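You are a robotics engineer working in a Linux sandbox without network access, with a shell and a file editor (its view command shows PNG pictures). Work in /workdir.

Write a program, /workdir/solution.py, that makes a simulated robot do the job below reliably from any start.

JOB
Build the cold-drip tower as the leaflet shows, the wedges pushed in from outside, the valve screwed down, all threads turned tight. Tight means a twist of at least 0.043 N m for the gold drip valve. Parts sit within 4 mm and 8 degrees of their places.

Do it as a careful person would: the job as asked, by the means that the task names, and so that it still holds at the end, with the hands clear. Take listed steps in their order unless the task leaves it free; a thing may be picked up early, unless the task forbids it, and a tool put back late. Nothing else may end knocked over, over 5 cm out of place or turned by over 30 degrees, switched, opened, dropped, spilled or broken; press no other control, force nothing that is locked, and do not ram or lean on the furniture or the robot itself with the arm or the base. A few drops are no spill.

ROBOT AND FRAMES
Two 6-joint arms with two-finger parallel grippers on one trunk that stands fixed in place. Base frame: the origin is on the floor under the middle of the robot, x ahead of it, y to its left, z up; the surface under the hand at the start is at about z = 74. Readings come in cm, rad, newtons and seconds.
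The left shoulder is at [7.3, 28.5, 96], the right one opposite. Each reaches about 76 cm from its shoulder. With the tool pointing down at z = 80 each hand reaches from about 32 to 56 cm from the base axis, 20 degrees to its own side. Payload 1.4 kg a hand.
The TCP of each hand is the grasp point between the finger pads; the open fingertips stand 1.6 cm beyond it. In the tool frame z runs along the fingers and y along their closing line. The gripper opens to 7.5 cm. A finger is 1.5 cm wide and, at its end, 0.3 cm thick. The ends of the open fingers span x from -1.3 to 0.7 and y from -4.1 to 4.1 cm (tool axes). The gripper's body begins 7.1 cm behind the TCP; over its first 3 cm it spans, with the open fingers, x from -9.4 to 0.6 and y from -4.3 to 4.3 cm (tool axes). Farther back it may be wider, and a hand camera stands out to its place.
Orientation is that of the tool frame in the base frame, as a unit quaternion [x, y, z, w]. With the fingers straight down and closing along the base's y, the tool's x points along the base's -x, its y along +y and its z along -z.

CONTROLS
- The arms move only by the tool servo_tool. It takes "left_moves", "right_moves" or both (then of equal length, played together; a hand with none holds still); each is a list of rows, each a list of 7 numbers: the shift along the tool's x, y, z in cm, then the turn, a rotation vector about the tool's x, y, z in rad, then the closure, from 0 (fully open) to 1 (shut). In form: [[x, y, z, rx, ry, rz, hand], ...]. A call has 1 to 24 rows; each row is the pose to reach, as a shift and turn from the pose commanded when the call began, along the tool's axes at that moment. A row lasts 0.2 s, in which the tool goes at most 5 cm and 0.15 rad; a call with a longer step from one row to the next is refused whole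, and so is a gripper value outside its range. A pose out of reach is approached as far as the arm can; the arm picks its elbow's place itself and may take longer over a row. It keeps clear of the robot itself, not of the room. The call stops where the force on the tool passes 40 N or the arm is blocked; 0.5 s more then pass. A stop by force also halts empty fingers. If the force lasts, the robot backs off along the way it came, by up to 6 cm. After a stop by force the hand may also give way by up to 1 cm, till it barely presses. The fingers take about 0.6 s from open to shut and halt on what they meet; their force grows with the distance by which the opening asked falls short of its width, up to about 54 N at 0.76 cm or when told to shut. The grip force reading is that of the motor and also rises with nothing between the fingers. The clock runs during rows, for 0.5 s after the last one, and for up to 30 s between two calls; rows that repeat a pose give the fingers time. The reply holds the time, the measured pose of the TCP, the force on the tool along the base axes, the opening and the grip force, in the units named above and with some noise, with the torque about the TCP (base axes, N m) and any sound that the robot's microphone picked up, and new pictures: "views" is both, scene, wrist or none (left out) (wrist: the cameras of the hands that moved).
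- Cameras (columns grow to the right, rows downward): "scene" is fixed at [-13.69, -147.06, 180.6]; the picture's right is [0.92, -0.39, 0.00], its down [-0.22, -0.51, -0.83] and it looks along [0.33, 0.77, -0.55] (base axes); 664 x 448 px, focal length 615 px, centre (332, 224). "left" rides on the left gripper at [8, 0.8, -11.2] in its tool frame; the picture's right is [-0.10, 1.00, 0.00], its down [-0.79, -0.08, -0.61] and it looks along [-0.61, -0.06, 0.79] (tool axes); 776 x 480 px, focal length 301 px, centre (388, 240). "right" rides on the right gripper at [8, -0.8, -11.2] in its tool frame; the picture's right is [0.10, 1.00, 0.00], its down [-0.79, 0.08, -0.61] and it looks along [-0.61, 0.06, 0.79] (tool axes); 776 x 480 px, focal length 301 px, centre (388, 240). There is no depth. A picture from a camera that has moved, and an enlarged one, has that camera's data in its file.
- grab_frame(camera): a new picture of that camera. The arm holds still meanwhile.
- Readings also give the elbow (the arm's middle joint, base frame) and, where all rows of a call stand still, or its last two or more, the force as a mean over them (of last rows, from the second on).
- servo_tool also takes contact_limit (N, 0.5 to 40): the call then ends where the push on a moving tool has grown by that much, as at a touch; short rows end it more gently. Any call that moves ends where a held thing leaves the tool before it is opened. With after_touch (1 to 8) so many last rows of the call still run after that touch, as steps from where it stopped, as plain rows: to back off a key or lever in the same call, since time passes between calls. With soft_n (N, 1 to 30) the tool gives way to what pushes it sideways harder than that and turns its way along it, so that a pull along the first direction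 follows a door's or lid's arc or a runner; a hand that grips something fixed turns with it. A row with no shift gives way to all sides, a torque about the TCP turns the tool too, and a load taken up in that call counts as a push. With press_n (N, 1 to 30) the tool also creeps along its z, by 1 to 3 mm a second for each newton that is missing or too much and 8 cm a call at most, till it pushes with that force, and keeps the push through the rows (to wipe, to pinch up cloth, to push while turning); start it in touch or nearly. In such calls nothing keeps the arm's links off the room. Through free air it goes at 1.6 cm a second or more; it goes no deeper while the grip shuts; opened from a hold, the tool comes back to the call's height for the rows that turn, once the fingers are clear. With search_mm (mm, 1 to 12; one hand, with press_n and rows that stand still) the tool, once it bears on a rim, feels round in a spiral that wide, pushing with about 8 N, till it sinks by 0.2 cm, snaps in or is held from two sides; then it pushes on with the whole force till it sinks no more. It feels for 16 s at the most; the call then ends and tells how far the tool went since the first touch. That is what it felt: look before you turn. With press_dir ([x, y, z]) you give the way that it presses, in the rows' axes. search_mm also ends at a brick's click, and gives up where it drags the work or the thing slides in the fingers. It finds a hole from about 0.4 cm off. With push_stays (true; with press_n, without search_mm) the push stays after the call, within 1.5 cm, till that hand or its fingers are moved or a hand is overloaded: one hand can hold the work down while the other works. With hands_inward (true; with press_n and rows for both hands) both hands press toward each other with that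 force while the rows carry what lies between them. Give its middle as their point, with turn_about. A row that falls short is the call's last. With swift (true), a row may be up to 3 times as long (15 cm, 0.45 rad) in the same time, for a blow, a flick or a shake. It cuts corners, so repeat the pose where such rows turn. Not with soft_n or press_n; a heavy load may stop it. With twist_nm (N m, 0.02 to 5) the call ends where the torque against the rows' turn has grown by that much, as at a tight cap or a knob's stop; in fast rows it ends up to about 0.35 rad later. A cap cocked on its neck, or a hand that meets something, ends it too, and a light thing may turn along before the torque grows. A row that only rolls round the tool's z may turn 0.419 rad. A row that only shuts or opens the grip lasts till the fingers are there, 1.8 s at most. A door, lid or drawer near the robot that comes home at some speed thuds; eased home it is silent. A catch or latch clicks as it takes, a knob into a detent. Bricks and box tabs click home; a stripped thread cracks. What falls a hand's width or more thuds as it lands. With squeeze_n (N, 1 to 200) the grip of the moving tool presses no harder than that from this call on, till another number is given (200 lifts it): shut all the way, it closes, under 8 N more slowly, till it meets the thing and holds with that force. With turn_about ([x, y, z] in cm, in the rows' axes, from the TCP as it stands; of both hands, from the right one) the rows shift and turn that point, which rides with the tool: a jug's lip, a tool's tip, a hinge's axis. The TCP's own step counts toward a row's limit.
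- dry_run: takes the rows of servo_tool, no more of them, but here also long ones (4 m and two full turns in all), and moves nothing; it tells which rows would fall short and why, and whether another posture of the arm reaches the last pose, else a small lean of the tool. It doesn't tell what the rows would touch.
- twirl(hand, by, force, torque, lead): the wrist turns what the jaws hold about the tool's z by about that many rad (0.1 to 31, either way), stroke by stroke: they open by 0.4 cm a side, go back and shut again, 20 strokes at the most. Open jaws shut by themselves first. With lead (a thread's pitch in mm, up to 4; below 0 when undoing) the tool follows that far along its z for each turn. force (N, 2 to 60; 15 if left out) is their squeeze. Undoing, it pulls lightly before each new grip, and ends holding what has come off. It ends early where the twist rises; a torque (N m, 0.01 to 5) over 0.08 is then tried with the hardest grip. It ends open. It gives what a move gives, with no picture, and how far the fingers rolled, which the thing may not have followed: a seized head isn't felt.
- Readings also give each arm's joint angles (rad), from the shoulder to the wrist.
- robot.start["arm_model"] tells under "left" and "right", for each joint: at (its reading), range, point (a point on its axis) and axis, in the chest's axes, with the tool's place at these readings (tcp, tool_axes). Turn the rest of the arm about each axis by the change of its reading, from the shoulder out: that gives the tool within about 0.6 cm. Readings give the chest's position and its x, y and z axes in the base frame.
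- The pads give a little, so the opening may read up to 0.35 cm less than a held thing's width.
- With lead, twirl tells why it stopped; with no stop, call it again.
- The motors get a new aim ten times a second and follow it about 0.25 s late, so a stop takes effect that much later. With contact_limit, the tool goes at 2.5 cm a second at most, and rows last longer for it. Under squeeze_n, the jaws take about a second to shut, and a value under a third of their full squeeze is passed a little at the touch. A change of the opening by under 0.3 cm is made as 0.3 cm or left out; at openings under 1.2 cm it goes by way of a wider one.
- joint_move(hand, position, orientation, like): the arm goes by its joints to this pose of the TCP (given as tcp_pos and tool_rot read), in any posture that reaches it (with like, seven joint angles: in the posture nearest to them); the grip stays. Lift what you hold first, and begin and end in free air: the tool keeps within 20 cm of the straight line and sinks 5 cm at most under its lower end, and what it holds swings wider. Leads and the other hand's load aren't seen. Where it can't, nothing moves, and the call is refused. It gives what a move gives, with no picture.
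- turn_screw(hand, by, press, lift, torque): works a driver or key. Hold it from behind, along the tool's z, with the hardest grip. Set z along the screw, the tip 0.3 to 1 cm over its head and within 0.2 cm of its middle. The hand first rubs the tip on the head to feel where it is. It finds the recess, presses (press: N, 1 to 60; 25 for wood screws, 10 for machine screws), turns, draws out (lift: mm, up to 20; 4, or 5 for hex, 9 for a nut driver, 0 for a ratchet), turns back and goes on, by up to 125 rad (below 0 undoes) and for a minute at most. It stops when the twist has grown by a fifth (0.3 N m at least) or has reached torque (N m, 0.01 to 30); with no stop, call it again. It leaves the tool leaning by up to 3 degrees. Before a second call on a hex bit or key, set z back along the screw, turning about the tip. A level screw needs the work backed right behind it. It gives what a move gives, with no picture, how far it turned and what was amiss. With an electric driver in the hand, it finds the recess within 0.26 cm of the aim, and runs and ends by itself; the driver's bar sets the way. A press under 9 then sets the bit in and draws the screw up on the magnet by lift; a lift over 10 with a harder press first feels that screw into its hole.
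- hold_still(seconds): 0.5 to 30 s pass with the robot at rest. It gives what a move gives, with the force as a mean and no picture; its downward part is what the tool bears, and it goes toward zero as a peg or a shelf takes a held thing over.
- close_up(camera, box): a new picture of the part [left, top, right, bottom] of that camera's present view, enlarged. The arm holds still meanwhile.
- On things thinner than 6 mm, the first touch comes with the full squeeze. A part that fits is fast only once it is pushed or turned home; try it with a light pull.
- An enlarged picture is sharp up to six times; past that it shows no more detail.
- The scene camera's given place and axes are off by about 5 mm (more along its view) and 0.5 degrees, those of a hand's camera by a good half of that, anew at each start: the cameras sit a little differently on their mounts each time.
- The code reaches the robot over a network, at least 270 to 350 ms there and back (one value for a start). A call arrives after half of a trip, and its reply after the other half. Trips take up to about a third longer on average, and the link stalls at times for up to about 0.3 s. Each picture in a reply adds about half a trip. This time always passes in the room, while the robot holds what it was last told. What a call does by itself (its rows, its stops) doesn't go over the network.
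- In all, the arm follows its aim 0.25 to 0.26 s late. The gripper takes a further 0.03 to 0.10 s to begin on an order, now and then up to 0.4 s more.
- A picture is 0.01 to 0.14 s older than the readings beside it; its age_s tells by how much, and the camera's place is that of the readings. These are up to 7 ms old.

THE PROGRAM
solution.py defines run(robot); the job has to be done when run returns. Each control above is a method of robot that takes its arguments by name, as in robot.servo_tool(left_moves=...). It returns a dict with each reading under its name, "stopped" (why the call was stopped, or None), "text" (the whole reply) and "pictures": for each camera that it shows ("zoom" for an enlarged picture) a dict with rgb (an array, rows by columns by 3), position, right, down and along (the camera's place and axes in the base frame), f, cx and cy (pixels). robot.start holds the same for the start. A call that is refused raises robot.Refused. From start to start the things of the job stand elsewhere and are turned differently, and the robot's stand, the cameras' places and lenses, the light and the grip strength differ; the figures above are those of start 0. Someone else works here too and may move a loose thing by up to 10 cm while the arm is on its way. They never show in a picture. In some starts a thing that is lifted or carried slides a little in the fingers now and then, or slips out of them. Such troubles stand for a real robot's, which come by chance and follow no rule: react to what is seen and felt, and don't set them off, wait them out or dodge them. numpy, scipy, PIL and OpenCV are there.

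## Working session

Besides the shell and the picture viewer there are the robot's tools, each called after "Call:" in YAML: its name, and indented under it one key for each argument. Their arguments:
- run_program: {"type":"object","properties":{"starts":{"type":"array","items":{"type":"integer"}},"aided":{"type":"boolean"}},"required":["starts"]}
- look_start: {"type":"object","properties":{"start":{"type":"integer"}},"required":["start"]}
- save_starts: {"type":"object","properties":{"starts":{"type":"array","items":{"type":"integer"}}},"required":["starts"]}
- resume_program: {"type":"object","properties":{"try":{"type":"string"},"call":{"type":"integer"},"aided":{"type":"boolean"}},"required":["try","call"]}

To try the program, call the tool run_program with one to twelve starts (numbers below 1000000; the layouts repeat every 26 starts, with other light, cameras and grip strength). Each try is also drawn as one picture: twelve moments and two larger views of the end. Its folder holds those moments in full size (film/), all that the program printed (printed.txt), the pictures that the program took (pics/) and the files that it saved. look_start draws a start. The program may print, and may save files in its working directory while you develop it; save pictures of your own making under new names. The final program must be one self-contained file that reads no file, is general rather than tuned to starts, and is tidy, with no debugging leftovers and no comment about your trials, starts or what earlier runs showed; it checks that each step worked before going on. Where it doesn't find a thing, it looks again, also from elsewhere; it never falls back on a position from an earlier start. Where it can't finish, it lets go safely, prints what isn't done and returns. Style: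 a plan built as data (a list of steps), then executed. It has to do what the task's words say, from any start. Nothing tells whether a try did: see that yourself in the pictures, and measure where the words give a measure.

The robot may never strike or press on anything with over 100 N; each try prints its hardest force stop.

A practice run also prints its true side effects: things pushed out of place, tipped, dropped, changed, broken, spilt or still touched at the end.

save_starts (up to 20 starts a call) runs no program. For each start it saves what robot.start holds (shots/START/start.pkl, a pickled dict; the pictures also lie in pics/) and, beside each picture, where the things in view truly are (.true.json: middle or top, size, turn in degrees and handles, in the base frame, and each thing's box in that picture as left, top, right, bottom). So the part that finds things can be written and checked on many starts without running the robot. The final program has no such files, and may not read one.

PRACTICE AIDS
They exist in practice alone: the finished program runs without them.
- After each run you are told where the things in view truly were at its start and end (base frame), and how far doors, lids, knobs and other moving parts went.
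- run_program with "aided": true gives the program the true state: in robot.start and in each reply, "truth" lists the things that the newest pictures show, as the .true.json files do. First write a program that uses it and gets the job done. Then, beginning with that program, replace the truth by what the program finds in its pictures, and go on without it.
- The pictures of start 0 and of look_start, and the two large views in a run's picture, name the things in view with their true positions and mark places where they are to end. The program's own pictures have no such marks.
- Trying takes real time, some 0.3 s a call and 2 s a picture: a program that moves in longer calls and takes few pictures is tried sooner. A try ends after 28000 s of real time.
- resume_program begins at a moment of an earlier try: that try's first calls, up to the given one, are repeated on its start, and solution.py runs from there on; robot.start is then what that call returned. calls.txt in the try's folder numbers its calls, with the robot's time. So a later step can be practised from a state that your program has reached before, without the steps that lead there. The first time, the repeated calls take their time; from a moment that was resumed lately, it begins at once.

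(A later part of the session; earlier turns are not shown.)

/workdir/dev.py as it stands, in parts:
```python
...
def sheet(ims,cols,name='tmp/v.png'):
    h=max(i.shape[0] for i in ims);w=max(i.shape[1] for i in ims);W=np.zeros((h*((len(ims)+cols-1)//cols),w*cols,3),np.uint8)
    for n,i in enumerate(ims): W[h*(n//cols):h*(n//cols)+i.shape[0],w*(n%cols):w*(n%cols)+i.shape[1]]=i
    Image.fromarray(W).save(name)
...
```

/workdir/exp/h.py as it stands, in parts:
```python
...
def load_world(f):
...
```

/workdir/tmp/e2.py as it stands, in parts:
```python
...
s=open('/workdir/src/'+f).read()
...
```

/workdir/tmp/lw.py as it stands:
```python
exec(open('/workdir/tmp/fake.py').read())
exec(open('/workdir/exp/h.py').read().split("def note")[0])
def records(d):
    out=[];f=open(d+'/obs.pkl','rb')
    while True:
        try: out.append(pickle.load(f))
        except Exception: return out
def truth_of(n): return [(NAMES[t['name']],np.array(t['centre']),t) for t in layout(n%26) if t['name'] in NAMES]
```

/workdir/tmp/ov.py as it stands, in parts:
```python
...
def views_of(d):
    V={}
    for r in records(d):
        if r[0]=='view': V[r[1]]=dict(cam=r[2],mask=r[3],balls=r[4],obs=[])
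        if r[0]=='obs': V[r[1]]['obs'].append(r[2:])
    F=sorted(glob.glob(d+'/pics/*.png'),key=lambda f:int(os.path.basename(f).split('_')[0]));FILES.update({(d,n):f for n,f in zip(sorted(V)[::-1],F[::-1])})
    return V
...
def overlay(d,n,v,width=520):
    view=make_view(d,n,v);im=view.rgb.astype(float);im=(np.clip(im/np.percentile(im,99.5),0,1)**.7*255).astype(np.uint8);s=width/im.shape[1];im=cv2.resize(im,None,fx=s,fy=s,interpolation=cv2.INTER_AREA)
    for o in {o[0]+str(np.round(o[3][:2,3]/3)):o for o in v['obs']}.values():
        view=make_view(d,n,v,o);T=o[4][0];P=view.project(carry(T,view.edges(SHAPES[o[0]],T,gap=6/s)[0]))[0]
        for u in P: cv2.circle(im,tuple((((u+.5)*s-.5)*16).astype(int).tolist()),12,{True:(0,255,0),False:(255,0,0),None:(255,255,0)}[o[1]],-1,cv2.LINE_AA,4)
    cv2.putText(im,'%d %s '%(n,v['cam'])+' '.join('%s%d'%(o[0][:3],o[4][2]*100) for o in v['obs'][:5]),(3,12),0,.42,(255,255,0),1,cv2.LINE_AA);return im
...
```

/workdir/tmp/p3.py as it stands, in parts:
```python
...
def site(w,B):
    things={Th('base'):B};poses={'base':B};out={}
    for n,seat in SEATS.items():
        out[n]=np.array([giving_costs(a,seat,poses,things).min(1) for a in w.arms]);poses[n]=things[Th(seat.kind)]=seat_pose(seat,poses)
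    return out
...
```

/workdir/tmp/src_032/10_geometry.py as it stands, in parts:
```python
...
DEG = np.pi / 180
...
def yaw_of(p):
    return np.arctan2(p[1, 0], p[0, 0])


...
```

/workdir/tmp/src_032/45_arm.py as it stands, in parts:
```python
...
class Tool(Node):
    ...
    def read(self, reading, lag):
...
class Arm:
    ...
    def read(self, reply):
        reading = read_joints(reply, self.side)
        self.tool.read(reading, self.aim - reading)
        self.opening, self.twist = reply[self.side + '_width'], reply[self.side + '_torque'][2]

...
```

Call:
run_program:
  starts: [3,8,9,10,11,12,14,19,16,17]

```text
start 3: the program ran to its end; ended at 3502 s after 2407 calls; force stops 1, the hardest at 40 N; side effects: dt upright0 is still touched; picture: runs/033_start3/film.png
truly, at the start (base frame, cm): walnut tower base middle [41.9, -13.9, 75.0], turned 87.0 degrees; walnut upright middle [55.2, 17.3, 86.3], turned -90.0 degrees; bamboo wedge middle [27.0, -11.3, 74.9], turned -16.0 degrees; walnut upright middle [55.3, 8.3, 86.3], turned -90.0 degrees; bamboo wedge middle [53.8, -17.5, 74.9], turned 14.0 degrees; short walnut shelf middle [24.7, 7.0, 75.8], turned -120.0 degrees; long walnut shelf middle [36.7, 16.1, 75.7], turned -82.0 degrees; gold drip dish middle [29.7, -39.2, 74.7], turned -103.0 degrees; small glass carafe middle [24.0, -59.0, 77.1], turned 49.0 degrees; white carafe collar middle [46.7, -62.6, 74.9], turned 111.0 degrees; short brewing glass middle [35.8, -48.7, 76.6], turned 93.0 degrees; steel tea basket middle [24.5, -24.6, 76.3], turned 177.0 degrees; white drip spreader middle [59.1, -44.5, 75.0], turned -30.0 degrees; tall blue water glass middle [60.3, -57.7, 77.7], turned -112.0 degrees; round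 walnut lid middle [47.5, -37.1, 74.8], turned -54.0 degrees; gold drip valve middle [55.4, -30.4, 74.8], turned -136.0 degrees
truly, at the end (base frame, cm): walnut tower base middle [35.7, -9.9, 75.0], turned 150.0 degrees; walnut upright middle [22.6, -1.0, 82.3], turned 180.0 degrees; walnut upright middle [32.6, -16.9, 76.1], turned 60.0 degrees; bamboo wedge middle [53.8, -17.5, 74.9], turned 14.0 degrees; short walnut shelf middle [29.6, -18.5, 76.6], turned -36.0 degrees; long walnut shelf middle [36.7, 16.1, 75.7], turned -82.0 degrees; gold drip dish middle [35.6, -9.9, 76.2], turned -101.0 degrees; small glass carafe middle [35.7, -9.8, 79.0], turned -101.0 degrees; white carafe collar middle [35.6, -9.8, 82.1], turned -42.0 degrees; short brewing glass middle [35.8, -48.7, 76.6], turned 93.0 degrees; steel tea basket middle [24.5, -24.6, 76.3], turned 177.0 degrees; white drip spreader middle [59.1, -44.5, 75.0], turned -30.0 degrees; tall blue water glass middle [60.3, -57.7, 77.7], turned -112.0 degrees; round walnut lid middle [47.5, -37.1, 74.8], turned -54.0 degrees; gold drip valve middle [55.4, -30.4, 74.8], turned -136.0 degrees; beech valve rest middle [48.6, -54.0, 78.1], turned -90.0 degrees
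set the base: the base does not go into its place
set the base: the base does not go into its place
set the base: the base does not go into its place
set the base: the base does not go into its place
short shelf: the right arm was stopped: stopped in row 17 (right hand): the force on the tool passed its limit at 40 N (the readings are from after the stop); the commanded pose is now the measured one
short shelf: the short shelf does not go into its place
short shelf: the short shelf is not to be seen in its place
short shelf: the short shelf does not sit in its place
short shelf: the short shelf is not where it was
Not done: short shelf, brewing glass, basket, spreader, long shelf, first wedge, press the first wedge home, second wedge, press the second wedge home, blue glass, lid, valve, screw the valve down, see to the first wedge, see to the second wedge

start 8: the program ran to its end; ended at 2086 s after 1583 calls; force stops 0; side effects: dt high is still touched; picture: runs/033_start8/film.png
truly, at the start (base frame, cm): walnut tower base middle [59.7, 5.9, 75.0], turned -119.0 degrees; walnut upright middle [71.8, 41.2, 86.3], turned -90.0 degrees; bamboo wedge middle [42.3, 5.8, 74.9], turned -161.0 degrees; walnut upright middle [71.7, 32.2, 86.3], turned -90.0 degrees; bamboo wedge middle [41.3, -28.8, 74.9], turned 81.0 degrees; short walnut shelf middle [35.2, 30.5, 75.8], turned 101.0 degrees; long walnut shelf middle [47.4, 33.6, 75.8], turned 80.0 degrees; gold drip dish middle [35.5, -4.9, 74.7], turned -180.0 degrees; small glass carafe middle [38.8, -44.9, 77.1], turned -132.0 degrees; white carafe collar middle [49.8, -27.9, 74.9], turned -25.0 degrees; short brewing glass middle [32.5, -29.2, 76.6], turned 22.0 degrees; steel tea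 basket middle [59.8, -17.0, 76.3], turned 162.0 degrees; white drip spreader middle [50.3, -39.1, 75.0], turned 116.0 degrees; tall blue water glass middle [50.4, -48.6, 77.7], turned -66.0 degrees; round walnut lid middle [68.0, -12.2, 74.8], turned -97.0 degrees; gold drip valve middle [45.7, -9.4, 74.8], turned 147.0 degrees
truly, at the end (base frame, cm): walnut tower base middle [41.3, 1.6, 75.0], turned -158.0 degrees; walnut upright middle [48.0, 4.3, 86.3], turned -158.0 degrees; bamboo wedge middle [33.5, -17.9, 74.9], turned -120.0 degrees; walnut upright middle [34.6, -1.1, 86.3], turned -158.0 degrees; bamboo wedge middle [41.3, -28.8, 74.9], turned 81.0 degrees; short walnut shelf middle [41.3, 1.6, 86.2], turned -158.0 degrees; long walnut shelf middle [41.7, 1.9, 101.5], turned 22.0 degrees; steel tea basket middle [41.1, 1.6, 88.1], turned 168.0 degrees; white drip spreader middle [41.1, 1.6, 90.8], turned -163.0 degrees; tall blue water glass middle [50.4, -48.6, 77.7], turned -66.0 degrees; round walnut lid middle [68.0, -12.2, 74.8], turned -97.0 degrees; gold drip valve middle [45.7, -9.4, 74.8], turned 147.0 degrees; beech shelf rest middle [41.2, 32.9, 74.6], turned -91.0 degrees
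look over the table: index 0 is out of bounds for axis 0 with size 0
set the base: the dish is not to be seen in its place
long shelf: the long shelf does not go into its place
long shelf: the long shelf does not go into its place
long shelf: the long shelf cannot go into its place as it is held
long shelf: the long shelf cannot go into its place as it is held
long shelf: the long shelf cannot go into its place as it is held
clear the left hand: the long shelf cannot go into its place as it is held
clear the left hand: the long shelf cannot go into its place as it is held
clear the left hand: the long shelf cannot go into its place as it is held
clear the left hand: the long shelf cannot go into its place as it is held
clear the left hand: the long shelf cannot go into its place as it is held
Not done: long shelf, first wedge, press the first wedge home, second wedge, press the second wedge home, blue glass, lid, valve, screw the valve down, see to the first wedge, see to the second wedge

start 9: the program ran to its end; ended at 361 s after 324 calls; force stops 0; side effects: none; picture: runs/033_start9/film.png
truly, at the start (base frame, cm): walnut tower base middle [31.9, 5.2, 75.0], turned -167.0 degrees; walnut upright middle [46.0, 38.3, 86.3], turned -81.0 degrees; walnut upright middle [47.4, 29.4, 86.3], turned -81.0 degrees; bamboo wedge middle [28.1, -5.3, 74.9], turned 7.0 degrees; short walnut shelf middle [24.5, 27.9, 75.8], turned -98.0 degrees; long walnut shelf middle [33.4, 26.7, 75.8], turned -98.0 degrees; gold drip dish middle [22.5, -20.3, 74.7], turned -19.0 degrees; small glass carafe middle [40.2, -31.1, 77.1], turned -129.0 degrees; white carafe collar middle [30.9, -11.1, 74.9], turned -155.0 degrees; short brewing glass middle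 [51.3, -15.9, 76.6], turned -56.0 degrees; steel tea basket middle [54.8, -29.2, 76.3], turned 26.0 degrees; white drip spreader middle [42.5, -8.3, 75.0], turned 176.0 degrees; tall blue water glass middle [35.0, -49.7, 77.7], turned -6.0 degrees; round walnut lid middle [32.6, -22.8, 74.8], turned -84.0 degrees; gold drip valve middle [21.9, -43.1, 74.8], turned 178.0 degrees; beech shelf rest middle [29.0, 27.3, 74.6], turned -98.0 degrees
truly, at the end (base frame, cm): walnut tower base middle [31.9, 5.2, 75.0], turned -167.0 degrees; walnut upright middle [46.0, 38.3, 86.3], turned -81.0 degrees; walnut upright middle [47.4, 29.4, 86.3], turned -81.0 degrees; bamboo wedge middle [28.1, -5.3, 74.9], turned 7.0 degrees; short walnut shelf middle [24.5, 27.9, 75.8], turned -98.0 degrees; long walnut shelf middle [33.4, 26.7, 75.8], turned -98.0 degrees; gold drip dish middle [22.5, -20.3, 74.7], turned -19.0 degrees; small glass carafe middle [40.2, -31.1, 77.1], turned -129.0 degrees; white carafe collar middle [30.9, -11.1, 74.9], turned -155.0 degrees; short brewing glass middle [51.3, -15.9, 76.6], turned -56.0 degrees; steel tea basket middle [54.8, -29.2, 76.3], turned 26.0 degrees; white drip spreader middle [42.5, -8.3, 75.0], turned 176.0 degrees; tall blue water glass middle [35.0, -49.7, 77.7], turned -6.0 degrees; round walnut lid middle [32.6, -22.8, 74.8], turned -84.0 degrees; gold drip valve middle [21.9, -43.1, 74.8], turned 178.0 degrees; beech shelf rest middle [29.0, 27.3, 74.6], turned -98.0 degrees
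look over the table: index 0 is out of bounds for axis 0 with size 0
look over the table: index 0 is out of bounds for axis 0 with size 0
look over the table: index 0 is out of bounds for axis 0 with size 0
look over the table: index 0 is out of bounds for axis 0 with size 0
look over the table: index 0 is out of bounds for axis 0 with size 0
Not done: look over the table, draw in what is out of reach, choose the site, set the base, first upright, second upright, dish, carafe, collar, short shelf, brewing glass, basket, spreader, long shelf, first wedge, press the first wedge home, second wedge, press the second wedge home, blue glass, lid, valve, screw the valve down, see to the first wedge, see to the second wedge

start 10: the program ran to its end; ended at 380 s after 325 calls; force stops 0; side effects: none; picture: runs/033_start10/film.png
truly, at the start (base frame, cm): walnut tower base middle [44.1, -8.9, 75.0], turned 152.0 degrees; walnut upright middle [51.6, 21.8, 86.3], turned -83.0 degrees; bamboo wedge middle [26.5, -9.2, 74.9], turned 177.0 degrees; walnut upright middle [52.7, 12.8, 86.3], turned -83.0 degrees; bamboo wedge middle [51.7, -26.2, 74.9], turned 39.0 degrees; short walnut shelf middle [23.7, 9.7, 75.6], turned -110.0 degrees; long walnut shelf middle [38.4, 20.7, 75.4], turned -114.0 degrees; gold drip dish middle [36.7, -40.2, 74.7], turned -45.0 degrees; small glass carafe middle [20.6, -46.3, 77.1], turned -168.0 degrees; white carafe collar middle [52.2, -64.7, 74.9], turned -100.0 degrees; short brewing glass middle [44.8, -30.0, 76.6], turned -89.0 degrees; steel tea basket middle [58.7, -44.1, 76.3], turned -2.0 degrees; white drip spreader middle [40.5, -49.6, 75.0], turned -157.0 degrees; tall blue water glass middle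 [28.4, -26.9, 77.7], turned 106.0 degrees; round walnut lid middle [32.5, -59.1, 74.8], turned 170.0 degrees; gold drip valve middle [54.4, -34.0, 74.8], turned -105.0 degrees
truly, at the end (base frame, cm): walnut tower base middle [44.1, -8.9, 75.0], turned 152.0 degrees; walnut upright middle [51.6, 21.8, 86.3], turned -83.0 degrees; bamboo wedge middle [26.5, -9.2, 74.9], turned 177.0 degrees; walnut upright middle [52.7, 12.8, 86.3], turned -83.0 degrees; bamboo wedge middle [51.7, -26.2, 74.9], turned 39.0 degrees; short walnut shelf middle [23.7, 9.7, 75.6], turned -110.0 degrees; long walnut shelf middle [38.4, 20.7, 75.4], turned -114.0 degrees; gold drip dish middle [36.7, -40.2, 74.7], turned -45.0 degrees; small glass carafe middle [20.6, -46.3, 77.1], turned -168.0 degrees; white carafe collar middle [52.2, -64.7, 74.9], turned -100.0 degrees; short brewing glass middle [44.8, -30.0, 76.6], turned -89.0 degrees; steel tea basket middle [58.7, -44.1, 76.3], turned -2.0 degrees; white drip spreader middle [40.5, -49.6, 75.0], turned -157.0 degrees; tall blue water glass middle [28.4, -26.9, 77.7], turned 106.0 degrees; round walnut lid middle [32.5, -59.1, 74.8], turned 170.0 degrees; gold drip valve middle [54.4, -34.0, 74.8], turned -105.0 degrees
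look over the table: index 0 is out of bounds for axis 0 with size 0
look over the table: index 0 is out of bounds for axis 0 with size 0
look over the table: index 0 is out of bounds for axis 0 with size 0
look over the table: index 0 is out of bounds for axis 0 with size 0
look over the table: index 0 is out of bounds for axis 0 with size 0
Not done: look over the table, draw in what is out of reach, choose the site, set the base, first upright, second upright, dish, carafe, collar, short shelf, brewing glass, basket, spreader, long shelf, first wedge, press the first wedge home, second wedge, press the second wedge home, blue glass, lid, valve, screw the valve down, see to the first wedge, see to the second wedge

start 11: the program ran to its end; ended at 331 s after 233 calls; force stops 0; side effects: none; picture: runs/033_start11/film.png
truly, at the start (base frame, cm): walnut tower base middle [61.3, -2.2, 75.0], turned -88.0 degrees; walnut upright middle [57.6, 31.3, 86.3], turned -82.0 degrees; bamboo wedge middle [30.7, -7.1, 74.9], turned 131.0 degrees; walnut upright middle [58.8, 22.4, 86.3], turned -82.0 degrees; bamboo wedge middle [54.5, -33.7, 74.9], turned -75.0 degrees; short walnut shelf middle [34.1, 18.6, 75.6], turned -115.0 degrees; long walnut shelf middle [47.6, 20.0, 75.8], turned -90.0 degrees; gold drip dish middle [43.3, -27.7, 74.7], turned -107.0 degrees; small glass carafe middle [60.9, -52.8, 77.1], turned -131.0 degrees; white carafe collar middle [39.0, -52.6, 74.9], turned 70.0 degrees; short brewing glass middle [56.5, -25.8, 76.6], turned -138.0 degrees; steel tea basket middle [48.6, -12.1, 76.3], turned -150.0 degrees; white drip spreader middle [48.2, -44.3, 75.0], turned 13.0 degrees; tall blue water glass middle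 [67.3, -42.7, 77.7], turned 46.0 degrees; round walnut lid middle [80.0, -28.3, 74.8], turned -97.0 degrees; gold drip valve middle [29.7, -41.3, 74.8], turned -148.0 degrees
truly, at the end (base frame, cm): walnut tower base middle [61.3, -2.2, 75.0], turned -88.0 degrees; walnut upright middle [57.6, 31.3, 86.3], turned -82.0 degrees; bamboo wedge middle [30.7, -7.1, 74.9], turned 131.0 degrees; walnut upright middle [58.8, 22.4, 86.3], turned -82.0 degrees; bamboo wedge middle [54.5, -33.7, 74.9], turned -75.0 degrees; short walnut shelf middle [34.1, 18.6, 75.6], turned -115.0 degrees; long walnut shelf middle [47.6, 20.0, 75.8], turned -90.0 degrees; gold drip dish middle [43.3, -27.7, 74.7], turned -107.0 degrees; small glass carafe middle [60.9, -52.8, 77.1], turned -131.0 degrees; white carafe collar middle [39.0, -52.6, 74.9], turned 70.0 degrees; short brewing glass middle [56.5, -25.8, 76.6], turned -138.0 degrees; steel tea basket middle [48.6, -12.1, 76.3], turned -150.0 degrees; white drip spreader middle [48.2, -44.3, 75.0], turned 13.0 degrees; tall blue water glass middle [67.3, -42.7, 77.7], turned 46.0 degrees; round walnut lid middle [80.0, -28.3, 74.8], turned -97.0 degrees; gold drip valve middle [29.7, -41.3, 74.8], turned -148.0 degrees
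look over the table: index 0 is out of bounds for axis 0 with size 0
look over the table: index 0 is out of bounds for axis 0 with size 0
look over the table: index 0 is out of bounds for axis 0 with size 0
look over the table: index 0 is out of bounds for axis 0 with size 0
look over the table: index 0 is out of bounds for axis 0 with size 0
Not done: look over the table, draw in what is out of reach, choose the site, set the base, first upright, second upright, dish, carafe, collar, short shelf, brewing glass, basket, spreader, long shelf, first wedge, press the first wedge home, second wedge, press the second wedge home, blue glass, lid, valve, screw the valve down, see to the first wedge, see to the second wedge

start 12: the program ran to its end; ended at 2196 s after 1259 calls; force stops 0; side effects: none; picture: runs/033_start12/film.png
truly, at the start (base frame, cm): walnut tower base middle [48.4, 14.8, 75.0], turned -87.0 degrees; walnut upright middle [70.3, 53.7, 86.3], turned -107.0 degrees; bamboo wedge middle [52.2, 36.5, 74.9], turned -134.0 degrees; walnut upright middle [67.6, 45.1, 86.3], turned -107.0 degrees; bamboo wedge middle [37.9, 15.1, 74.9], turned -33.0 degrees; short walnut shelf middle [26.2, 41.3, 75.5], turned 100.0 degrees; long walnut shelf middle [37.3, 44.9, 75.8], turned -93.0 degrees; gold drip dish middle [30.6, 5.7, 74.7], turned 77.0 degrees; small glass carafe middle [34.4, 26.3, 77.1], turned -137.0 degrees; white carafe collar middle [39.4, -17.5, 74.9], turned 145.0 degrees; short brewing glass middle [27.4, 16.2, 76.6], turned -141.0 degrees; steel tea basket middle [50.7, -4.9, 76.3], turned -110.0 degrees; white drip spreader middle [60.4, 1.7, 75.0], turned 173.0 degrees; tall blue water glass middle [27.8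, -26.3, 77.7], turned 174.0 degrees; round walnut lid middle [29.7, -14.7, 74.8], turned 135.0 degrees; gold drip valve middle [37.0, -1.1, 74.8], turned 58.0 degrees
truly, at the end (base frame, cm): walnut tower base middle [41.3, 13.2, 75.0], turned -60.0 degrees; walnut upright middle [37.7, 19.5, 86.3], turned -61.0 degrees; bamboo wedge middle [37.5, 19.8, 97.1], turned 119.0 degrees; walnut upright middle [44.9, 7.0, 86.3], turned -60.0 degrees; bamboo wedge middle [45.1, 6.6, 97.1], turned -60.0 degrees; short walnut shelf middle [41.3, 13.2, 86.2], turned -60.0 degrees; long walnut shelf middle [41.3, 13.2, 95.6], turned 120.0 degrees; gold drip dish middle [41.2, 13.3, 76.2], turned -175.0 degrees; small glass carafe middle [41.2, 13.2, 79.0], turned -3.0 degrees; short brewing glass middle [41.2, 13.3, 86.9], turned 158.0 degrees; steel tea basket middle [41.3, 13.3, 88.1], turned -139.0 degrees; white drip spreader middle [41.3, 13.4, 90.8], turned 171.0 degrees; tall blue water glass middle [41.3, 13.3, 97.4], turned 90.0 degrees; round walnut lid middle [41.3, 13.3, 101.3], turned 51.0 degrees; gold drip valve middle [41.3, 13.3, 99.6], turned 125.0 degrees; beech shelf rest middle [32.9, 45.2, 74.6], turned -93.0 degrees

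start 14: the program ran to its end; ended at 409 s after 387 calls; force stops 0; side effects: none; picture: runs/033_start14/film.png
truly, at the start (base frame, cm): walnut tower base middle [55.0, 5.9, 75.0], turned 77.0 degrees; walnut upright middle [56.7, 34.1, 86.3], turned -103.0 degrees; bamboo wedge middle [28.7, 7.5, 74.9], turned 102.0 degrees; walnut upright middle [54.8, 25.3, 86.3], turned -103.0 degrees; bamboo wedge middle [36.4, 9.4, 74.9], turned -82.0 degrees; short walnut shelf middle [28.6, 30.4, 75.8], turned -94.0 degrees; long walnut shelf middle [40.9, 29.6, 75.8], turned -85.0 degrees; gold drip dish middle [35.4, 1.2, 74.7], turned 5.0 degrees; small glass carafe middle [52.2, -28.5, 77.1], turned 71.0 degrees; white carafe collar middle [74.2, -27.9, 74.9], turned -34.0 degrees; short brewing glass middle [63.4, -23.8, 76.6], turned -174.0 degrees; steel tea basket middle [61.3, -34.2, 76.3], turned 82.0 degrees; white drip spreader middle [29.5, -22.5, 75.0], turned -107.0 degrees; tall blue water glass middle [45.2, -20.1, 77.7], turned 3.0 degrees; round walnut lid middle [41.7, -7.7, 74.8], turned -13.0 degrees; gold drip valve middle [25.8, -40.2, 74.8], turned -179.0 degrees
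truly, at the end (base frame, cm): walnut tower base middle [55.0, 5.9, 75.0], turned 77.0 degrees; walnut upright middle [56.7, 34.1, 86.3], turned -103.0 degrees; bamboo wedge middle [28.7, 7.5, 74.9], turned 102.0 degrees; walnut upright middle [54.8, 25.3, 86.3], turned -103.0 degrees; bamboo wedge middle [36.4, 9.4, 74.9], turned -82.0 degrees; short walnut shelf middle [28.6, 30.4, 75.8], turned -94.0 degrees; long walnut shelf middle [40.9, 29.6, 75.8], turned -85.0 degrees; gold drip dish middle [35.4, 1.2, 74.7], turned 5.0 degrees; small glass carafe middle [52.2, -28.5, 77.1], turned 71.0 degrees; white carafe collar middle [74.2, -27.9, 74.9], turned -34.0 degrees; short brewing glass middle [63.4, -23.8, 76.6], turned -174.0 degrees; steel tea basket middle [61.3, -34.2, 76.3], turned 82.0 degrees; white drip spreader middle [29.5, -22.5, 75.0], turned -107.0 degrees; tall blue water glass middle [45.2, -20.1, 77.7], turned 3.0 degrees; round walnut lid middle [41.7, -7.7, 74.8], turned -13.0 degrees; gold drip valve middle [25.8, -40.2, 74.8], turned -179.0 degrees
look over the table: index 0 is out of bounds for axis 0 with size 0
look over the table: index 0 is out of bounds for axis 0 with size 0
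look over the table: index 0 is out of bounds for axis 0 with size 0
look over the table: index 0 is out of bounds for axis 0 with size 0
look over the table: index 0 is out of bounds for axis 0 with size 0
Not done: look over the table, draw in what is out of reach, choose the site, set the base, first upright, second upright, dish, carafe, collar, short shelf, brewing glass, basket, spreader, long shelf, first wedge, press the first wedge home, second wedge, press the second wedge home, blue glass, lid, valve, screw the valve down, see to the first wedge, see to the second wedge

start 19: the program ran to its end; ended at 280 s after 232 calls; force stops 0; side effects: none; picture: runs/033_start19/film.png
truly, at the start (base frame, cm): walnut tower base middle [42.8, -2.0, 75.0], turned 157.0 degrees; walnut upright middle [60.7, 32.6, 86.3], turned -123.0 degrees; bamboo wedge middle [41.9, -18.6, 74.9], turned -171.0 degrees; walnut upright middle [55.9, 25.0, 86.3], turned -123.0 degrees; bamboo wedge middle [21.9, -12.3, 74.9], turned -25.0 degrees; short walnut shelf middle [22.4, 5.8, 74.6], turned -83.0 degrees; long walnut shelf middle [42.3, 29.6, 75.7], turned 72.0 degrees; gold drip dish middle [35.2, -58.0, 74.7], turned 0.0 degrees; small glass carafe middle [35.2, -46.7, 77.1], turned -107.0 degrees; white carafe collar middle [51.4, -53.9, 74.9], turned -130.0 degrees; short brewing glass middle [36.3, -24.9, 76.6], turned 108.0 degrees; steel tea basket middle [60.6, -40.4, 76.3], turned 81.0 degrees; white drip spreader middle [38.5, -38.8, 75.0], turned -160.0 degrees; tall blue water glass middle [51.3, -21.6, 77.7], turned 53.0 degrees; round walnut lid middle [50.8, -34.4, 74.8], turned 166.0 degrees; gold drip valve middle [28.3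, -33.1, 74.8], turned -126.0 degrees
truly, at the end (base frame, cm): walnut tower base middle [42.8, -2.0, 75.0], turned 157.0 degrees; walnut upright middle [60.7, 32.6, 86.3], turned -123.0 degrees; bamboo wedge middle [41.9, -18.6, 74.9], turned -171.0 degrees; walnut upright middle [55.9, 25.0, 86.3], turned -123.0 degrees; bamboo wedge middle [21.9, -12.3, 74.9], turned -25.0 degrees; short walnut shelf middle [22.4, 5.8, 74.6], turned -83.0 degrees; long walnut shelf middle [42.3, 29.6, 75.7], turned 72.0 degrees; gold drip dish middle [35.2, -58.0, 74.7], turned 0.0 degrees; small glass carafe middle [35.2, -46.7, 77.1], turned -107.0 degrees; white carafe collar middle [51.4, -53.9, 74.9], turned -130.0 degrees; steel tea basket middle [60.6, -40.4, 76.3], turned 81.0 degrees; white drip spreader middle [38.5, -38.8, 75.0], turned -160.0 degrees; tall blue water glass middle [51.3, -21.6, 77.7], turned 53.0 degrees; round walnut lid middle [50.8, -34.4, 74.8], turned 166.0 degrees; gold drip valve middle [28.3, -33.1, 74.8], turned -126.0 degrees; beech valve rest middle [48.6, -44.0, 78.1], turned -90.0 degrees
look over the table: index 0 is out of bounds for axis 0 with size 0
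look over the table: index 0 is out of bounds for axis 0 with size 0
look over the table: index 0 is out of bounds for axis 0 with size 0
look over the table: index 0 is out of bounds for axis 0 with size 0
look over the table: index 0 is out of bounds for axis 0 with size 0
Not done: look over the table, draw in what is out of reach, choose the site, set the base, first upright, second upright, dish, carafe, collar, short shelf, brewing glass, basket, spreader, long shelf, first wedge, press the first wedge home, second wedge, press the second wedge home, blue glass, lid, valve, screw the valve down, see to the first wedge, see to the second wedge

start 16: the program ran to its end; ended at 424 s after 367 calls; force stops 0; side effects: none; picture: runs/033_start16/film.png
truly, at the start (base frame, cm): walnut tower base middle [43.2, -8.2, 75.0], turned 32.0 degrees; walnut upright middle [56.3, 17.0, 86.3], turned -92.0 degrees; bamboo wedge middle [27.3, -6.5, 74.9], turned 108.0 degrees; walnut upright middle [56.0, 8.0, 86.3], turned -92.0 degrees; bamboo wedge middle [59.3, -24.3, 74.9], turned 124.0 degrees; short walnut shelf middle [30.6, 15.6, 75.5], turned -103.0 degrees; long walnut shelf middle [44.1, 21.2, 75.8], turned -77.0 degrees; gold drip dish middle [28.5, -51.9, 74.7], turned -28.0 degrees; small glass carafe middle [25.8, -26.3, 77.1], turned -159.0 degrees; white carafe collar middle [51.3, -52.3, 74.9], turned 46.0 degrees; short brewing glass middle [37.5, -24.9, 76.6], turned 133.0 degrees; steel tea basket middle [48.0, -24.7, 76.3], turned 14.0 degrees; white drip spreader middle [37.6, -38.5, 75.0], turned 30.0 degrees; tall blue water glass middle [63.9, -36.2, 77.7], turned -59.0 degrees; round walnut lid middle [59.9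, -2.6, 74.8], turned 12.0 degrees; gold drip valve middle [49.7, -37.6, 75.3], turned 60.0 degrees
truly, at the end (base frame, cm): walnut tower base middle [43.2, -8.2, 75.0], turned 32.0 degrees; walnut upright middle [56.3, 17.0, 86.3], turned -92.0 degrees; bamboo wedge middle [27.3, -6.5, 74.9], turned 108.0 degrees; walnut upright middle [56.0, 8.0, 86.3], turned -92.0 degrees; bamboo wedge middle [59.3, -24.3, 74.9], turned 124.0 degrees; short walnut shelf middle [30.6, 15.6, 75.5], turned -103.0 degrees; long walnut shelf middle [44.1, 21.2, 75.8], turned -77.0 degrees; gold drip dish middle [28.5, -51.9, 74.7], turned -28.0 degrees; small glass carafe middle [25.8, -26.3, 77.1], turned -159.0 degrees; white carafe collar middle [51.3, -52.3, 74.9], turned 46.0 degrees; short brewing glass middle [37.5, -24.9, 76.6], turned 133.0 degrees; steel tea basket middle [48.0, -24.7, 76.3], turned 14.0 degrees; white drip spreader middle [37.6, -38.5, 75.0], turned 30.0 degrees; tall blue water glass middle [63.9, -36.2, 77.7], turned -59.0 degrees; round walnut lid middle [59.9, -2.6, 74.8], turned 12.0 degrees; gold drip valve middle [49.7, -37.6, 75.3], turned 60.0 degrees
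look over the table: index 0 is out of bounds for axis 0 with size 0
look over the table: index 0 is out of bounds for axis 0 with size 0
look over the table: index 0 is out of bounds for axis 0 with size 0
look over the table: index 0 is out of bounds for axis 0 with size 0
look over the table: index 0 is out of bounds for axis 0 with size 0
Not done: look over the table, draw in what is out of reach, choose the site, set the base, first upright, second upright, dish, carafe, collar, short shelf, brewing glass, basket, spreader, long shelf, first wedge, press the first wedge home, second wedge, press the second wedge home, blue glass, lid, valve, screw the valve down, see to the first wedge, see to the second wedge

start 17: the program ran to its end; ended at 3375 s after 2635 calls; force stops 0; side effects: none; picture: runs/033_start17/film.png
truly, at the start (base frame, cm): walnut tower base middle [38.7, -11.0, 75.0], turned -172.0 degrees; walnut upright middle [63.3, 31.7, 86.3], turned -96.0 degrees; bamboo wedge middle [35.9, 11.4, 74.9], turned 154.0 degrees; walnut upright middle [62.4, 22.8, 86.3], turned -96.0 degrees; bamboo wedge middle [44.4, 8.4, 74.9], turned -69.0 degrees; short walnut shelf middle [24.8, 7.2, 75.3], turned -107.0 degrees; long walnut shelf middle [45.3, 30.8, 74.6], turned 131.0 degrees; gold drip dish middle [39.1, -40.6, 74.7], turned -78.0 degrees; small glass carafe middle [29.1, -41.0, 77.1], turned 160.0 degrees; white carafe collar middle [65.3, -42.8, 74.9], turned -134.0 degrees; short brewing glass middle [29.4, -25.4, 76.6], turned 59.0 degrees; steel tea basket middle [53.4, -24.6, 76.3], turned -50.0 degrees; white drip spreader middle [40.1, -51.3, 75.0], turned 27.0 degrees; tall blue water glass middle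 [43.8, -24.7, 77.7], turned -155.0 degrees; round walnut lid middle [58.0, -52.1, 74.8], turned -137.0 degrees; gold drip valve middle [38.3, -32.7, 74.8], turned -141.0 degrees
truly, at the end (base frame, cm): walnut tower base middle [34.3, -3.8, 75.0], turned 90.0 degrees; walnut upright middle [34.4, 3.5, 86.3], turned -90.0 degrees; bamboo wedge middle [34.4, 3.8, 97.1], turned 90.0 degrees; walnut upright middle [34.2, -10.9, 86.3], turned -90.0 degrees; short walnut shelf middle [34.3, -3.7, 86.2], turned -91.0 degrees; long walnut shelf middle [34.3, -3.7, 95.6], turned 89.0 degrees; white carafe collar middle [34.1, -4.0, 82.1], turned -120.0 degrees; short brewing glass middle [34.2, -3.7, 86.9], turned 57.0 degrees; tall blue water glass middle [53.2, -37.1, 76.8], turned -26.0 degrees; round walnut lid middle [58.0, -52.1, 74.8], turned -137.0 degrees; gold drip valve middle [37.6, -32.9, 74.8], turned -118.0 degrees; beech valve rest middle [48.6, -44.0, 78.1], turned -90.0 degrees; beech shelf rest middle [33.1, 20.0, 74.6], turned -90.0 degrees
look over the table: index 0 is out of bounds for axis 0 with size 0
look over the table: index 0 is out of bounds for axis 0 with size 0
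look over the table: index 0 is out of bounds for axis 0 with size 0
blue glass: the blue glass is not where it was
blue glass: the blue glass is not to be seen
blue glass: the blue glass is not to be seen
blue glass: the blue glass is not to be seen
blue glass: the blue glass is not to be seen
Not done: blue glass, lid, valve, screw the valve down, see to the first wedge, see to the second wedge
```

```bash
cd /workdir && for s in 9 3 17; do echo == $s; grep "searched\|TROUBLE\|SNAP look" runs/033_start$s/log.txt | head -22 | cut -c1-230; done
```

```text
== 9
  66   19.2   searched scene [  2.  27. 214.] missing ['leaflet', 'base', 'long shelf', 'short shelf', 'rack', 'upright', 'stand', 'blue glass', 'dish', 'lid', 'rest', 'valve', 'wedge', 'collar', 'spreader', 'basket', 'brewing gla
 118   90.9   searched scene [  1.  27. 214.] missing ['leaflet', 'base', 'short shelf', 'upright', 'stand', 'blue glass', 'dish', 'lid', 'rest', 'valve', 'wedge', 'collar', 'spreader', 'basket', 'brewing glass', 'carafe'] unsure 
 142  127.1   searched left [ 23.  46. 106.] missing ['leaflet', 'base', 'short shelf', 'upright', 'stand', 'blue glass', 'dish', 'lid', 'rest', 'valve', 'wedge', 'collar', 'spreader', 'basket', 'brewing glass', 'carafe'] unsure 
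 161  151.5   searched right [ 22. -46. 106.] missing ['leaflet', 'base', 'short shelf', 'upright', 'dish', 'rest', 'valve', 'wedge', 'basket'] unsure 
 205  196.8   searched scene [  1.  27. 215.] missing ['leaflet', 'base', 'short shelf', 'dish', 'rest', 'valve', 'wedge', 'basket'] unsure 
 245  246.9   searched scene [  1.  27. 215.] missing ['leaflet', 'base', 'short shelf', 'dish', 'rest', 'valve', 'wedge', 'basket'] unsure 
 283  292.7   searched scene [  1.  27. 215.] missing ['leaflet', 'base', 'short shelf', 'dish', 'rest', 'valve', 'wedge', 'basket'] unsure 
 300  315.0   searched left [ 23.  46. 106.] missing ['leaflet', 'base', 'short shelf', 'dish', 'rest', 'valve', 'wedge', 'basket'] unsure 
 316  332.2   searched right [ 23. -45. 106.] missing ['leaflet', 'base', 'short shelf', 'dish', 'rest', 'valve', 'wedge', 'basket'] unsure 
 320  350.9 SNAP look over the table cpu 98
== 3
  80   20.3   searched scene [  -4. -100.  185.] missing ['leaflet', 'base', 'long shelf', 'short shelf', 'rack', 'upright', 'stand', 'blue glass', 'dish', 'lid', 'rest', 'valve', 'wedge', 'collar', 'spreader', 'basket', 'brewing 
  96   81.1   searched left [ 21.  45. 106.] missing ['leaflet', 'base', 'short shelf', 'rack', 'upright', 'stand', 'blue glass', 'dish', 'lid', 'rest', 'valve', 'wedge', 'collar', 'spreader', 'basket', 'brewing glass', 'carafe'] 
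 115   99.2   searched right [ 23. -46. 106.] missing ['base', 'short shelf', 'rack', 'upright', 'rest', 'valve', 'basket'] unsure 
 125  115.1   searched left [ 23.  30. 100.] missing ['base', 'short shelf', 'rack', 'upright', 'rest', 'valve', 'basket'] unsure 
 134  126.9   searched right [ 23. -30. 100.] missing ['base', 'short shelf', 'rack', 'upright', 'rest', 'basket'] unsure [('rack', [55.0, 13.0]), ('upright', [55.0, 8.0]), ('base', [42.0, -14.0])]
 144  138.1   searched left [ 29.  21. 103.] missing ['short shelf', 'rest', 'basket'] unsure [('short shelf', [24.0, 7.0])]
 156  158.5   searched right [ 28. -21. 103.] missing ['rest', 'basket'] unsure [('rest', [32.0, 8.0])]
 165  169.1   searched left [ 18.  41. 108.] missing ['basket'] unsure []
 175  178.4   searched right [ 18. -40. 108.] missing ['basket'] unsure [('basket', [24.0, -25.0])]
 180  187.7   searched left [ 33.  52. 108.] missing ['basket'] unsure [('basket', [24.0, -25.0])]
 184  193.8   searched right [ 33. -52. 107.] missing ['basket'] unsure [('basket', [24.0, -25.0])]
 191  204.1   searched left [ 32.  39. 108.] missing ['basket'] unsure [('basket', [24.0, -25.0])]
 194  215.2   searched right [ 32. -39. 108.] missing [] unsure []
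 195  217.2 SNAP look over the table cpu 48
 433  626.2 TROUBLE the base does not go into its place
 669  996.4 TROUBLE the base does not go into its place
 904 1362.1 TROUBLE the base does not go into its place
1136 1719.9 TROUBLE the base does not go into its place
1551 2447.4 TROUBLE the right arm was stopped: stopped in row 17 (right hand): the force on the tool passed its limit at 40 N (the readings are from after the stop); the commanded pose is now the measured one
1555 2458.2 TROUBLE the short shelf cannot go into its place as it is held
2077 3034.0 TROUBLE the short shelf does not go into its place
2079 3041.7 TROUBLE the short shelf cannot go into its place as it is held
== 17
  57   21.4   searched scene [  4.  78. 123.] missing ['leaflet', 'base', 'long shelf', 'short shelf', 'rack', 'upright', 'stand', 'blue glass', 'dish', 'lid', 'rest', 'valve', 'wedge', 'collar', 'spreader', 'basket', 'brewing gla
 106   81.0   searched scene [  4.  79. 123.] missing ['leaflet', 'base', 'short shelf', 'upright', 'stand', 'blue glass', 'dish', 'lid', 'rest', 'valve', 'wedge', 'collar', 'spreader', 'basket', 'brewing glass', 'carafe'] unsure 
 136  111.8   searched left [ 22.  46. 106.] missing ['leaflet', 'base', 'short shelf', 'upright', 'stand', 'blue glass', 'dish', 'lid', 'rest', 'valve', 'wedge', 'collar', 'spreader', 'basket', 'brewing glass', 'carafe'] unsure 
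 169  140.5   searched right [ 23. -47. 107.] missing ['leaflet', 'base', 'short shelf', 'upright', 'stand', 'blue glass', 'lid', 'rest', 'wedge', 'collar', 'spreader', 'basket', 'carafe'] unsure 
 204  196.7   searched scene [  4.  79. 123.] missing ['leaflet', 'base', 'short shelf', 'stand', 'blue glass', 'lid', 'rest', 'wedge', 'collar', 'spreader', 'basket', 'carafe'] unsure 
 220  216.1   searched left [ 23.  46. 106.] missing ['leaflet', 'base', 'short shelf', 'stand', 'blue glass', 'lid', 'rest', 'wedge', 'collar', 'spreader', 'basket', 'carafe'] unsure 
 244  234.9   searched right [ 23. -46. 107.] missing ['leaflet', 'base', 'short shelf', 'stand', 'blue glass', 'lid', 'rest', 'wedge', 'collar', 'spreader', 'basket', 'carafe'] unsure 
 279  284.2   searched scene [  4.  79. 123.] missing ['leaflet', 'base', 'short shelf', 'stand', 'blue glass', 'lid', 'rest', 'wedge', 'collar', 'spreader', 'basket', 'carafe'] unsure 
 295  305.2   searched left [ 23.  46. 106.] missing ['leaflet', 'base', 'short shelf', 'stand', 'blue glass', 'lid', 'rest', 'wedge', 'collar', 'spreader', 'basket', 'carafe'] unsure 
 320  322.4   searched right [ 23. -46. 107.] missing ['base', 'short shelf', 'stand', 'blue glass', 'lid', 'rest', 'wedge', 'collar', 'spreader', 'basket', 'carafe'] unsure 
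 343  345.1   searched left [ 23.  31. 100.] missing ['base', 'short shelf', 'stand', 'blue glass', 'lid', 'rest', 'wedge', 'collar', 'spreader', 'basket', 'carafe'] unsure 
 359  366.7   searched right [ 23. -30. 100.] missing ['base', 'short shelf', 'rest', 'wedge', 'spreader', 'carafe'] unsure [('rest', [33.0, 20.0]), ('wedge', [44.0, 8.0]), ('wedge', [36.0, 11.0]), ('base', [38.0, -12.0]), ('caraf
 370  383.1   searched left [ 29.  21. 103.] missing ['short shelf', 'rest', 'carafe'] unsure [('rest', [33.0, 20.0]), ('carafe', [29.0, -41.0])]
 380  403.5   searched right [ 29. -21. 103.] missing ['short shelf', 'carafe'] unsure [('carafe', [29.0, -41.0]), ('short shelf', [24.0, 7.0])]
 389  411.9   searched left [ 18.  40. 108.] missing ['carafe'] unsure [('carafe', [29.0, -41.0])]
 398  421.0   searched right [ 18. -40. 109.] missing ['carafe'] unsure [('carafe', [29.0, -41.0])]
 402  429.1   searched left [ 33.  52. 107.] missing ['carafe'] unsure [('carafe', [29.0, -41.0])]
 406  434.3   searched right [ 33. -51. 108.] missing ['carafe'] unsure [('carafe', [29.0, -41.0])]
 413  444.2   searched left [ 32.  39. 108.] missing ['carafe'] unsure [('carafe', [29.0, -41.0])]
 421  455.1   searched right [ 31. -39. 109.] missing ['carafe'] unsure [('carafe', [29.0, -41.0])]
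 431  463.3   searched left [ 33.  19. 105.] missing ['carafe'] unsure [('carafe', [29.0, -41.0])]
 443  481.2   searched right [ 33. -19. 106.] missing ['carafe'] unsure [('carafe', [29.0, -41.0])]
```

```bash
cd /workdir && cat > tmp/ws.py <<'E'
"""ws.py RUN [i]: things of a snapshot"""
exec(open('/workdir/tmp/lw.py').read())
d=glob.glob('/workdir/runs/*'+sys.argv[1])[0];F=sorted(glob.glob(d+'/w_*'));f=F[int(sys.argv[2]) if len(sys.argv)>2 else 0];w=load_world(f);print(os.path.basename(f),'area',w.area.round(1).tolist() if w.area is not None else None,'site',None if w.site is None else (w.site[:2,3].round(1).tolist(),round(yaw_of(w.site)/DEG)))
print('; '.join('%s%s(%.1f,%.1f,%.1f|%.0f)'%(t.kind,'' if t.certain else '?',*t.middle,yaw_of(t.pose)/DEG) for t in w.things))
E
python3 tmp/ws.py 033_start3 2; grep -v steer runs/033_start3/log.txt | sed -n '/STEP draw/,$p' | head -30 | cut -c1-170
```

```text
w_0197_choose-the-site_250.0.pkl area [[17.5, -64.9], [63.1, 71.3]] site ([34.0, -10.5], 150)
leaflet(69.1,-14.9,87.4|-2); long shelf(36.5,16.2,75.6|98); stand(48.6,-53.9,78.1|0); blue glass(60.3,-57.6,77.7|-0); dish(29.7,-39.2,74.7|-0); collar(46.7,-62.5,75.0|0); spreader(59.0,-44.4,75.0|0); lid(47.3,-37.1,74.9|0); valve(55.4,-30.3,74.7|-61); wedge(53.6,-17.5,74.9|-166); carafe(24.1,-59.0,77.1|-0); brewing glass(35.8,-48.7,76.6|0); wedge(30.6,69.1,74.9|79); rack(55.1,12.9,75.0|90); upright(55.2,8.4,86.3|90); upright(55.1,17.4,86.3|90); base(41.8,-13.9,75.0|87); short shelf(24.5,7.0,75.7|60); rest(31.8,8.5,74.6|13); basket(24.4,-24.7,76.4|-0)
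 195  217.2 STEP draw in what is out of reach
 196  218.7 SNAP draw in what is out of reach cpu 48
 196  218.7 STEP choose the site
 197  250.0 SNAP choose the site cpu 84
 197  250.0 STEP set the base
 197  250.0 PICK base right cost 0.46 tilt 30 [ 41.81 -13.85  75.  ]
 210  276.9   held [-0.48  0.23  0.44  0.37  0.47  2.16] w 2.62
 210  276.9 PLACE the table
 215  284.1   cams [[36.0, -27.0, 85.0]]
 237  321.2   DROP base False gate 0.3 out 1.55 [ 10.2 -17.9]  r:bas49! r:bas61 r:bas61
 265  364.4   DROP base False gate 0.3 out 1.69 [ 14.6 -18.7]  r:bas75 r:bas47! r:bas43! r:bas42!
 293  407.4   DROP base False gate 0.3 out 1.53 [ 16.1 -16.4]  r:bas74 r:bas29! r:bas40! r:bas64
 321  450.5   DROP base False gate 0.3 out 1.9 [ 14.2 -18.2]  r:bas41! r:bas61 r:bas54
 349  494.5   DROP base False gate 0.3 out 2.11 [ 13.6 -17.9]  r:bas48! r:bas55! r:bas40! r:bas56
 377  538.2   DROP base False gate 0.3 out 2.12 [ 10.6 -22.2]  r:bas60 r:bas59
 405  582.3   DROP base False gate 0.3 out 2.13 [ 10.  -21.5]  r:bas60 r:bas56
 433  626.2   DROP base False gate 0.3 out 2.13 [  9.2 -20.4]  r:bas60 r:bas56
 433  626.2 TROUBLE the base does not go into its place
 435  631.9 PLACE the table
 439  636.8   cams [[35.0, -28.0, 79.0]]
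 473  690.3   DROP base False gate 0.3 out 2.05 [  9.2 -19.1]  r:bas64 r:bas57
 501  734.0   DROP base False gate 0.3 out 2.04 [ 10.2 -19.4]  r:bas59 r:bas58
 529  777.5   DROP base False gate 0.3 out 2.03 [  9.6 -20.9]  r:bas58 r:bas58
 557  820.9   DROP base False gate 0.3 out 2.01 [  8.3 -19.3]  r:bas60 r:bas55
 585  865.7   DROP base False gate 0.3 out 2.01 [ 10.9 -21.3]  r:bas62 r:bas59
 613  909.0   DROP base False gate 0.3 out 1.98 [  9.7 -19.3]  r:bas64 r:bas57
 641  952.5   DROP base False gate 0.3 out 1.98 [ 11.2 -22.8]  r:bas63 r:bas54
 669  996.4   DROP base False gate 0.3 out 1.98 [ 10.8 -19.5]  r:bas60 r:bas57
 669  996.4 TROUBLE the base does not go into its place
 671 1001.8 PLACE the table
```

```bash
cd /workdir && cat > tmp/q8.py <<'E'
exec(open('/workdir/tmp/ov.py').read().split("if __name__")[0])
d='/workdir/runs/033_start3';V=views_of(d);ims=[]
for n in sorted(V):
    if n>195: break
    for o in V[n]['obs']:
        if o[0]=='wedge':
            print(n,V[n]['cam'],o[1],o[3][:2,3].round(),np.round(o[4][2:],2))
            if o[3][1,3]>60 and o[1] is not None: ims.append(overlay(d,n,{**V[n],'obs':[o]},480))
sheet(ims[:3],3)
E
python3 tmp/q8.py | head -30
```

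```text
82 left True [30. 69.] [ 0.53 15.52  0.96]
98 right True [ 53. -18.] [ 0.89 19.04  1.02]
127 right True [ 53. -18.] [ 0.9  18.4   1.03]
148 right None [ 54. -18.] [0.73 4.48 0.  ]
158 left True [31. 69.] [ 0.64 15.49  1.  ]
158 left True [ 54. -17.] [ 0.88 19.2   0.99]
194 right True [ 54. -17.] [ 0.91 19.6   1.  ]
```

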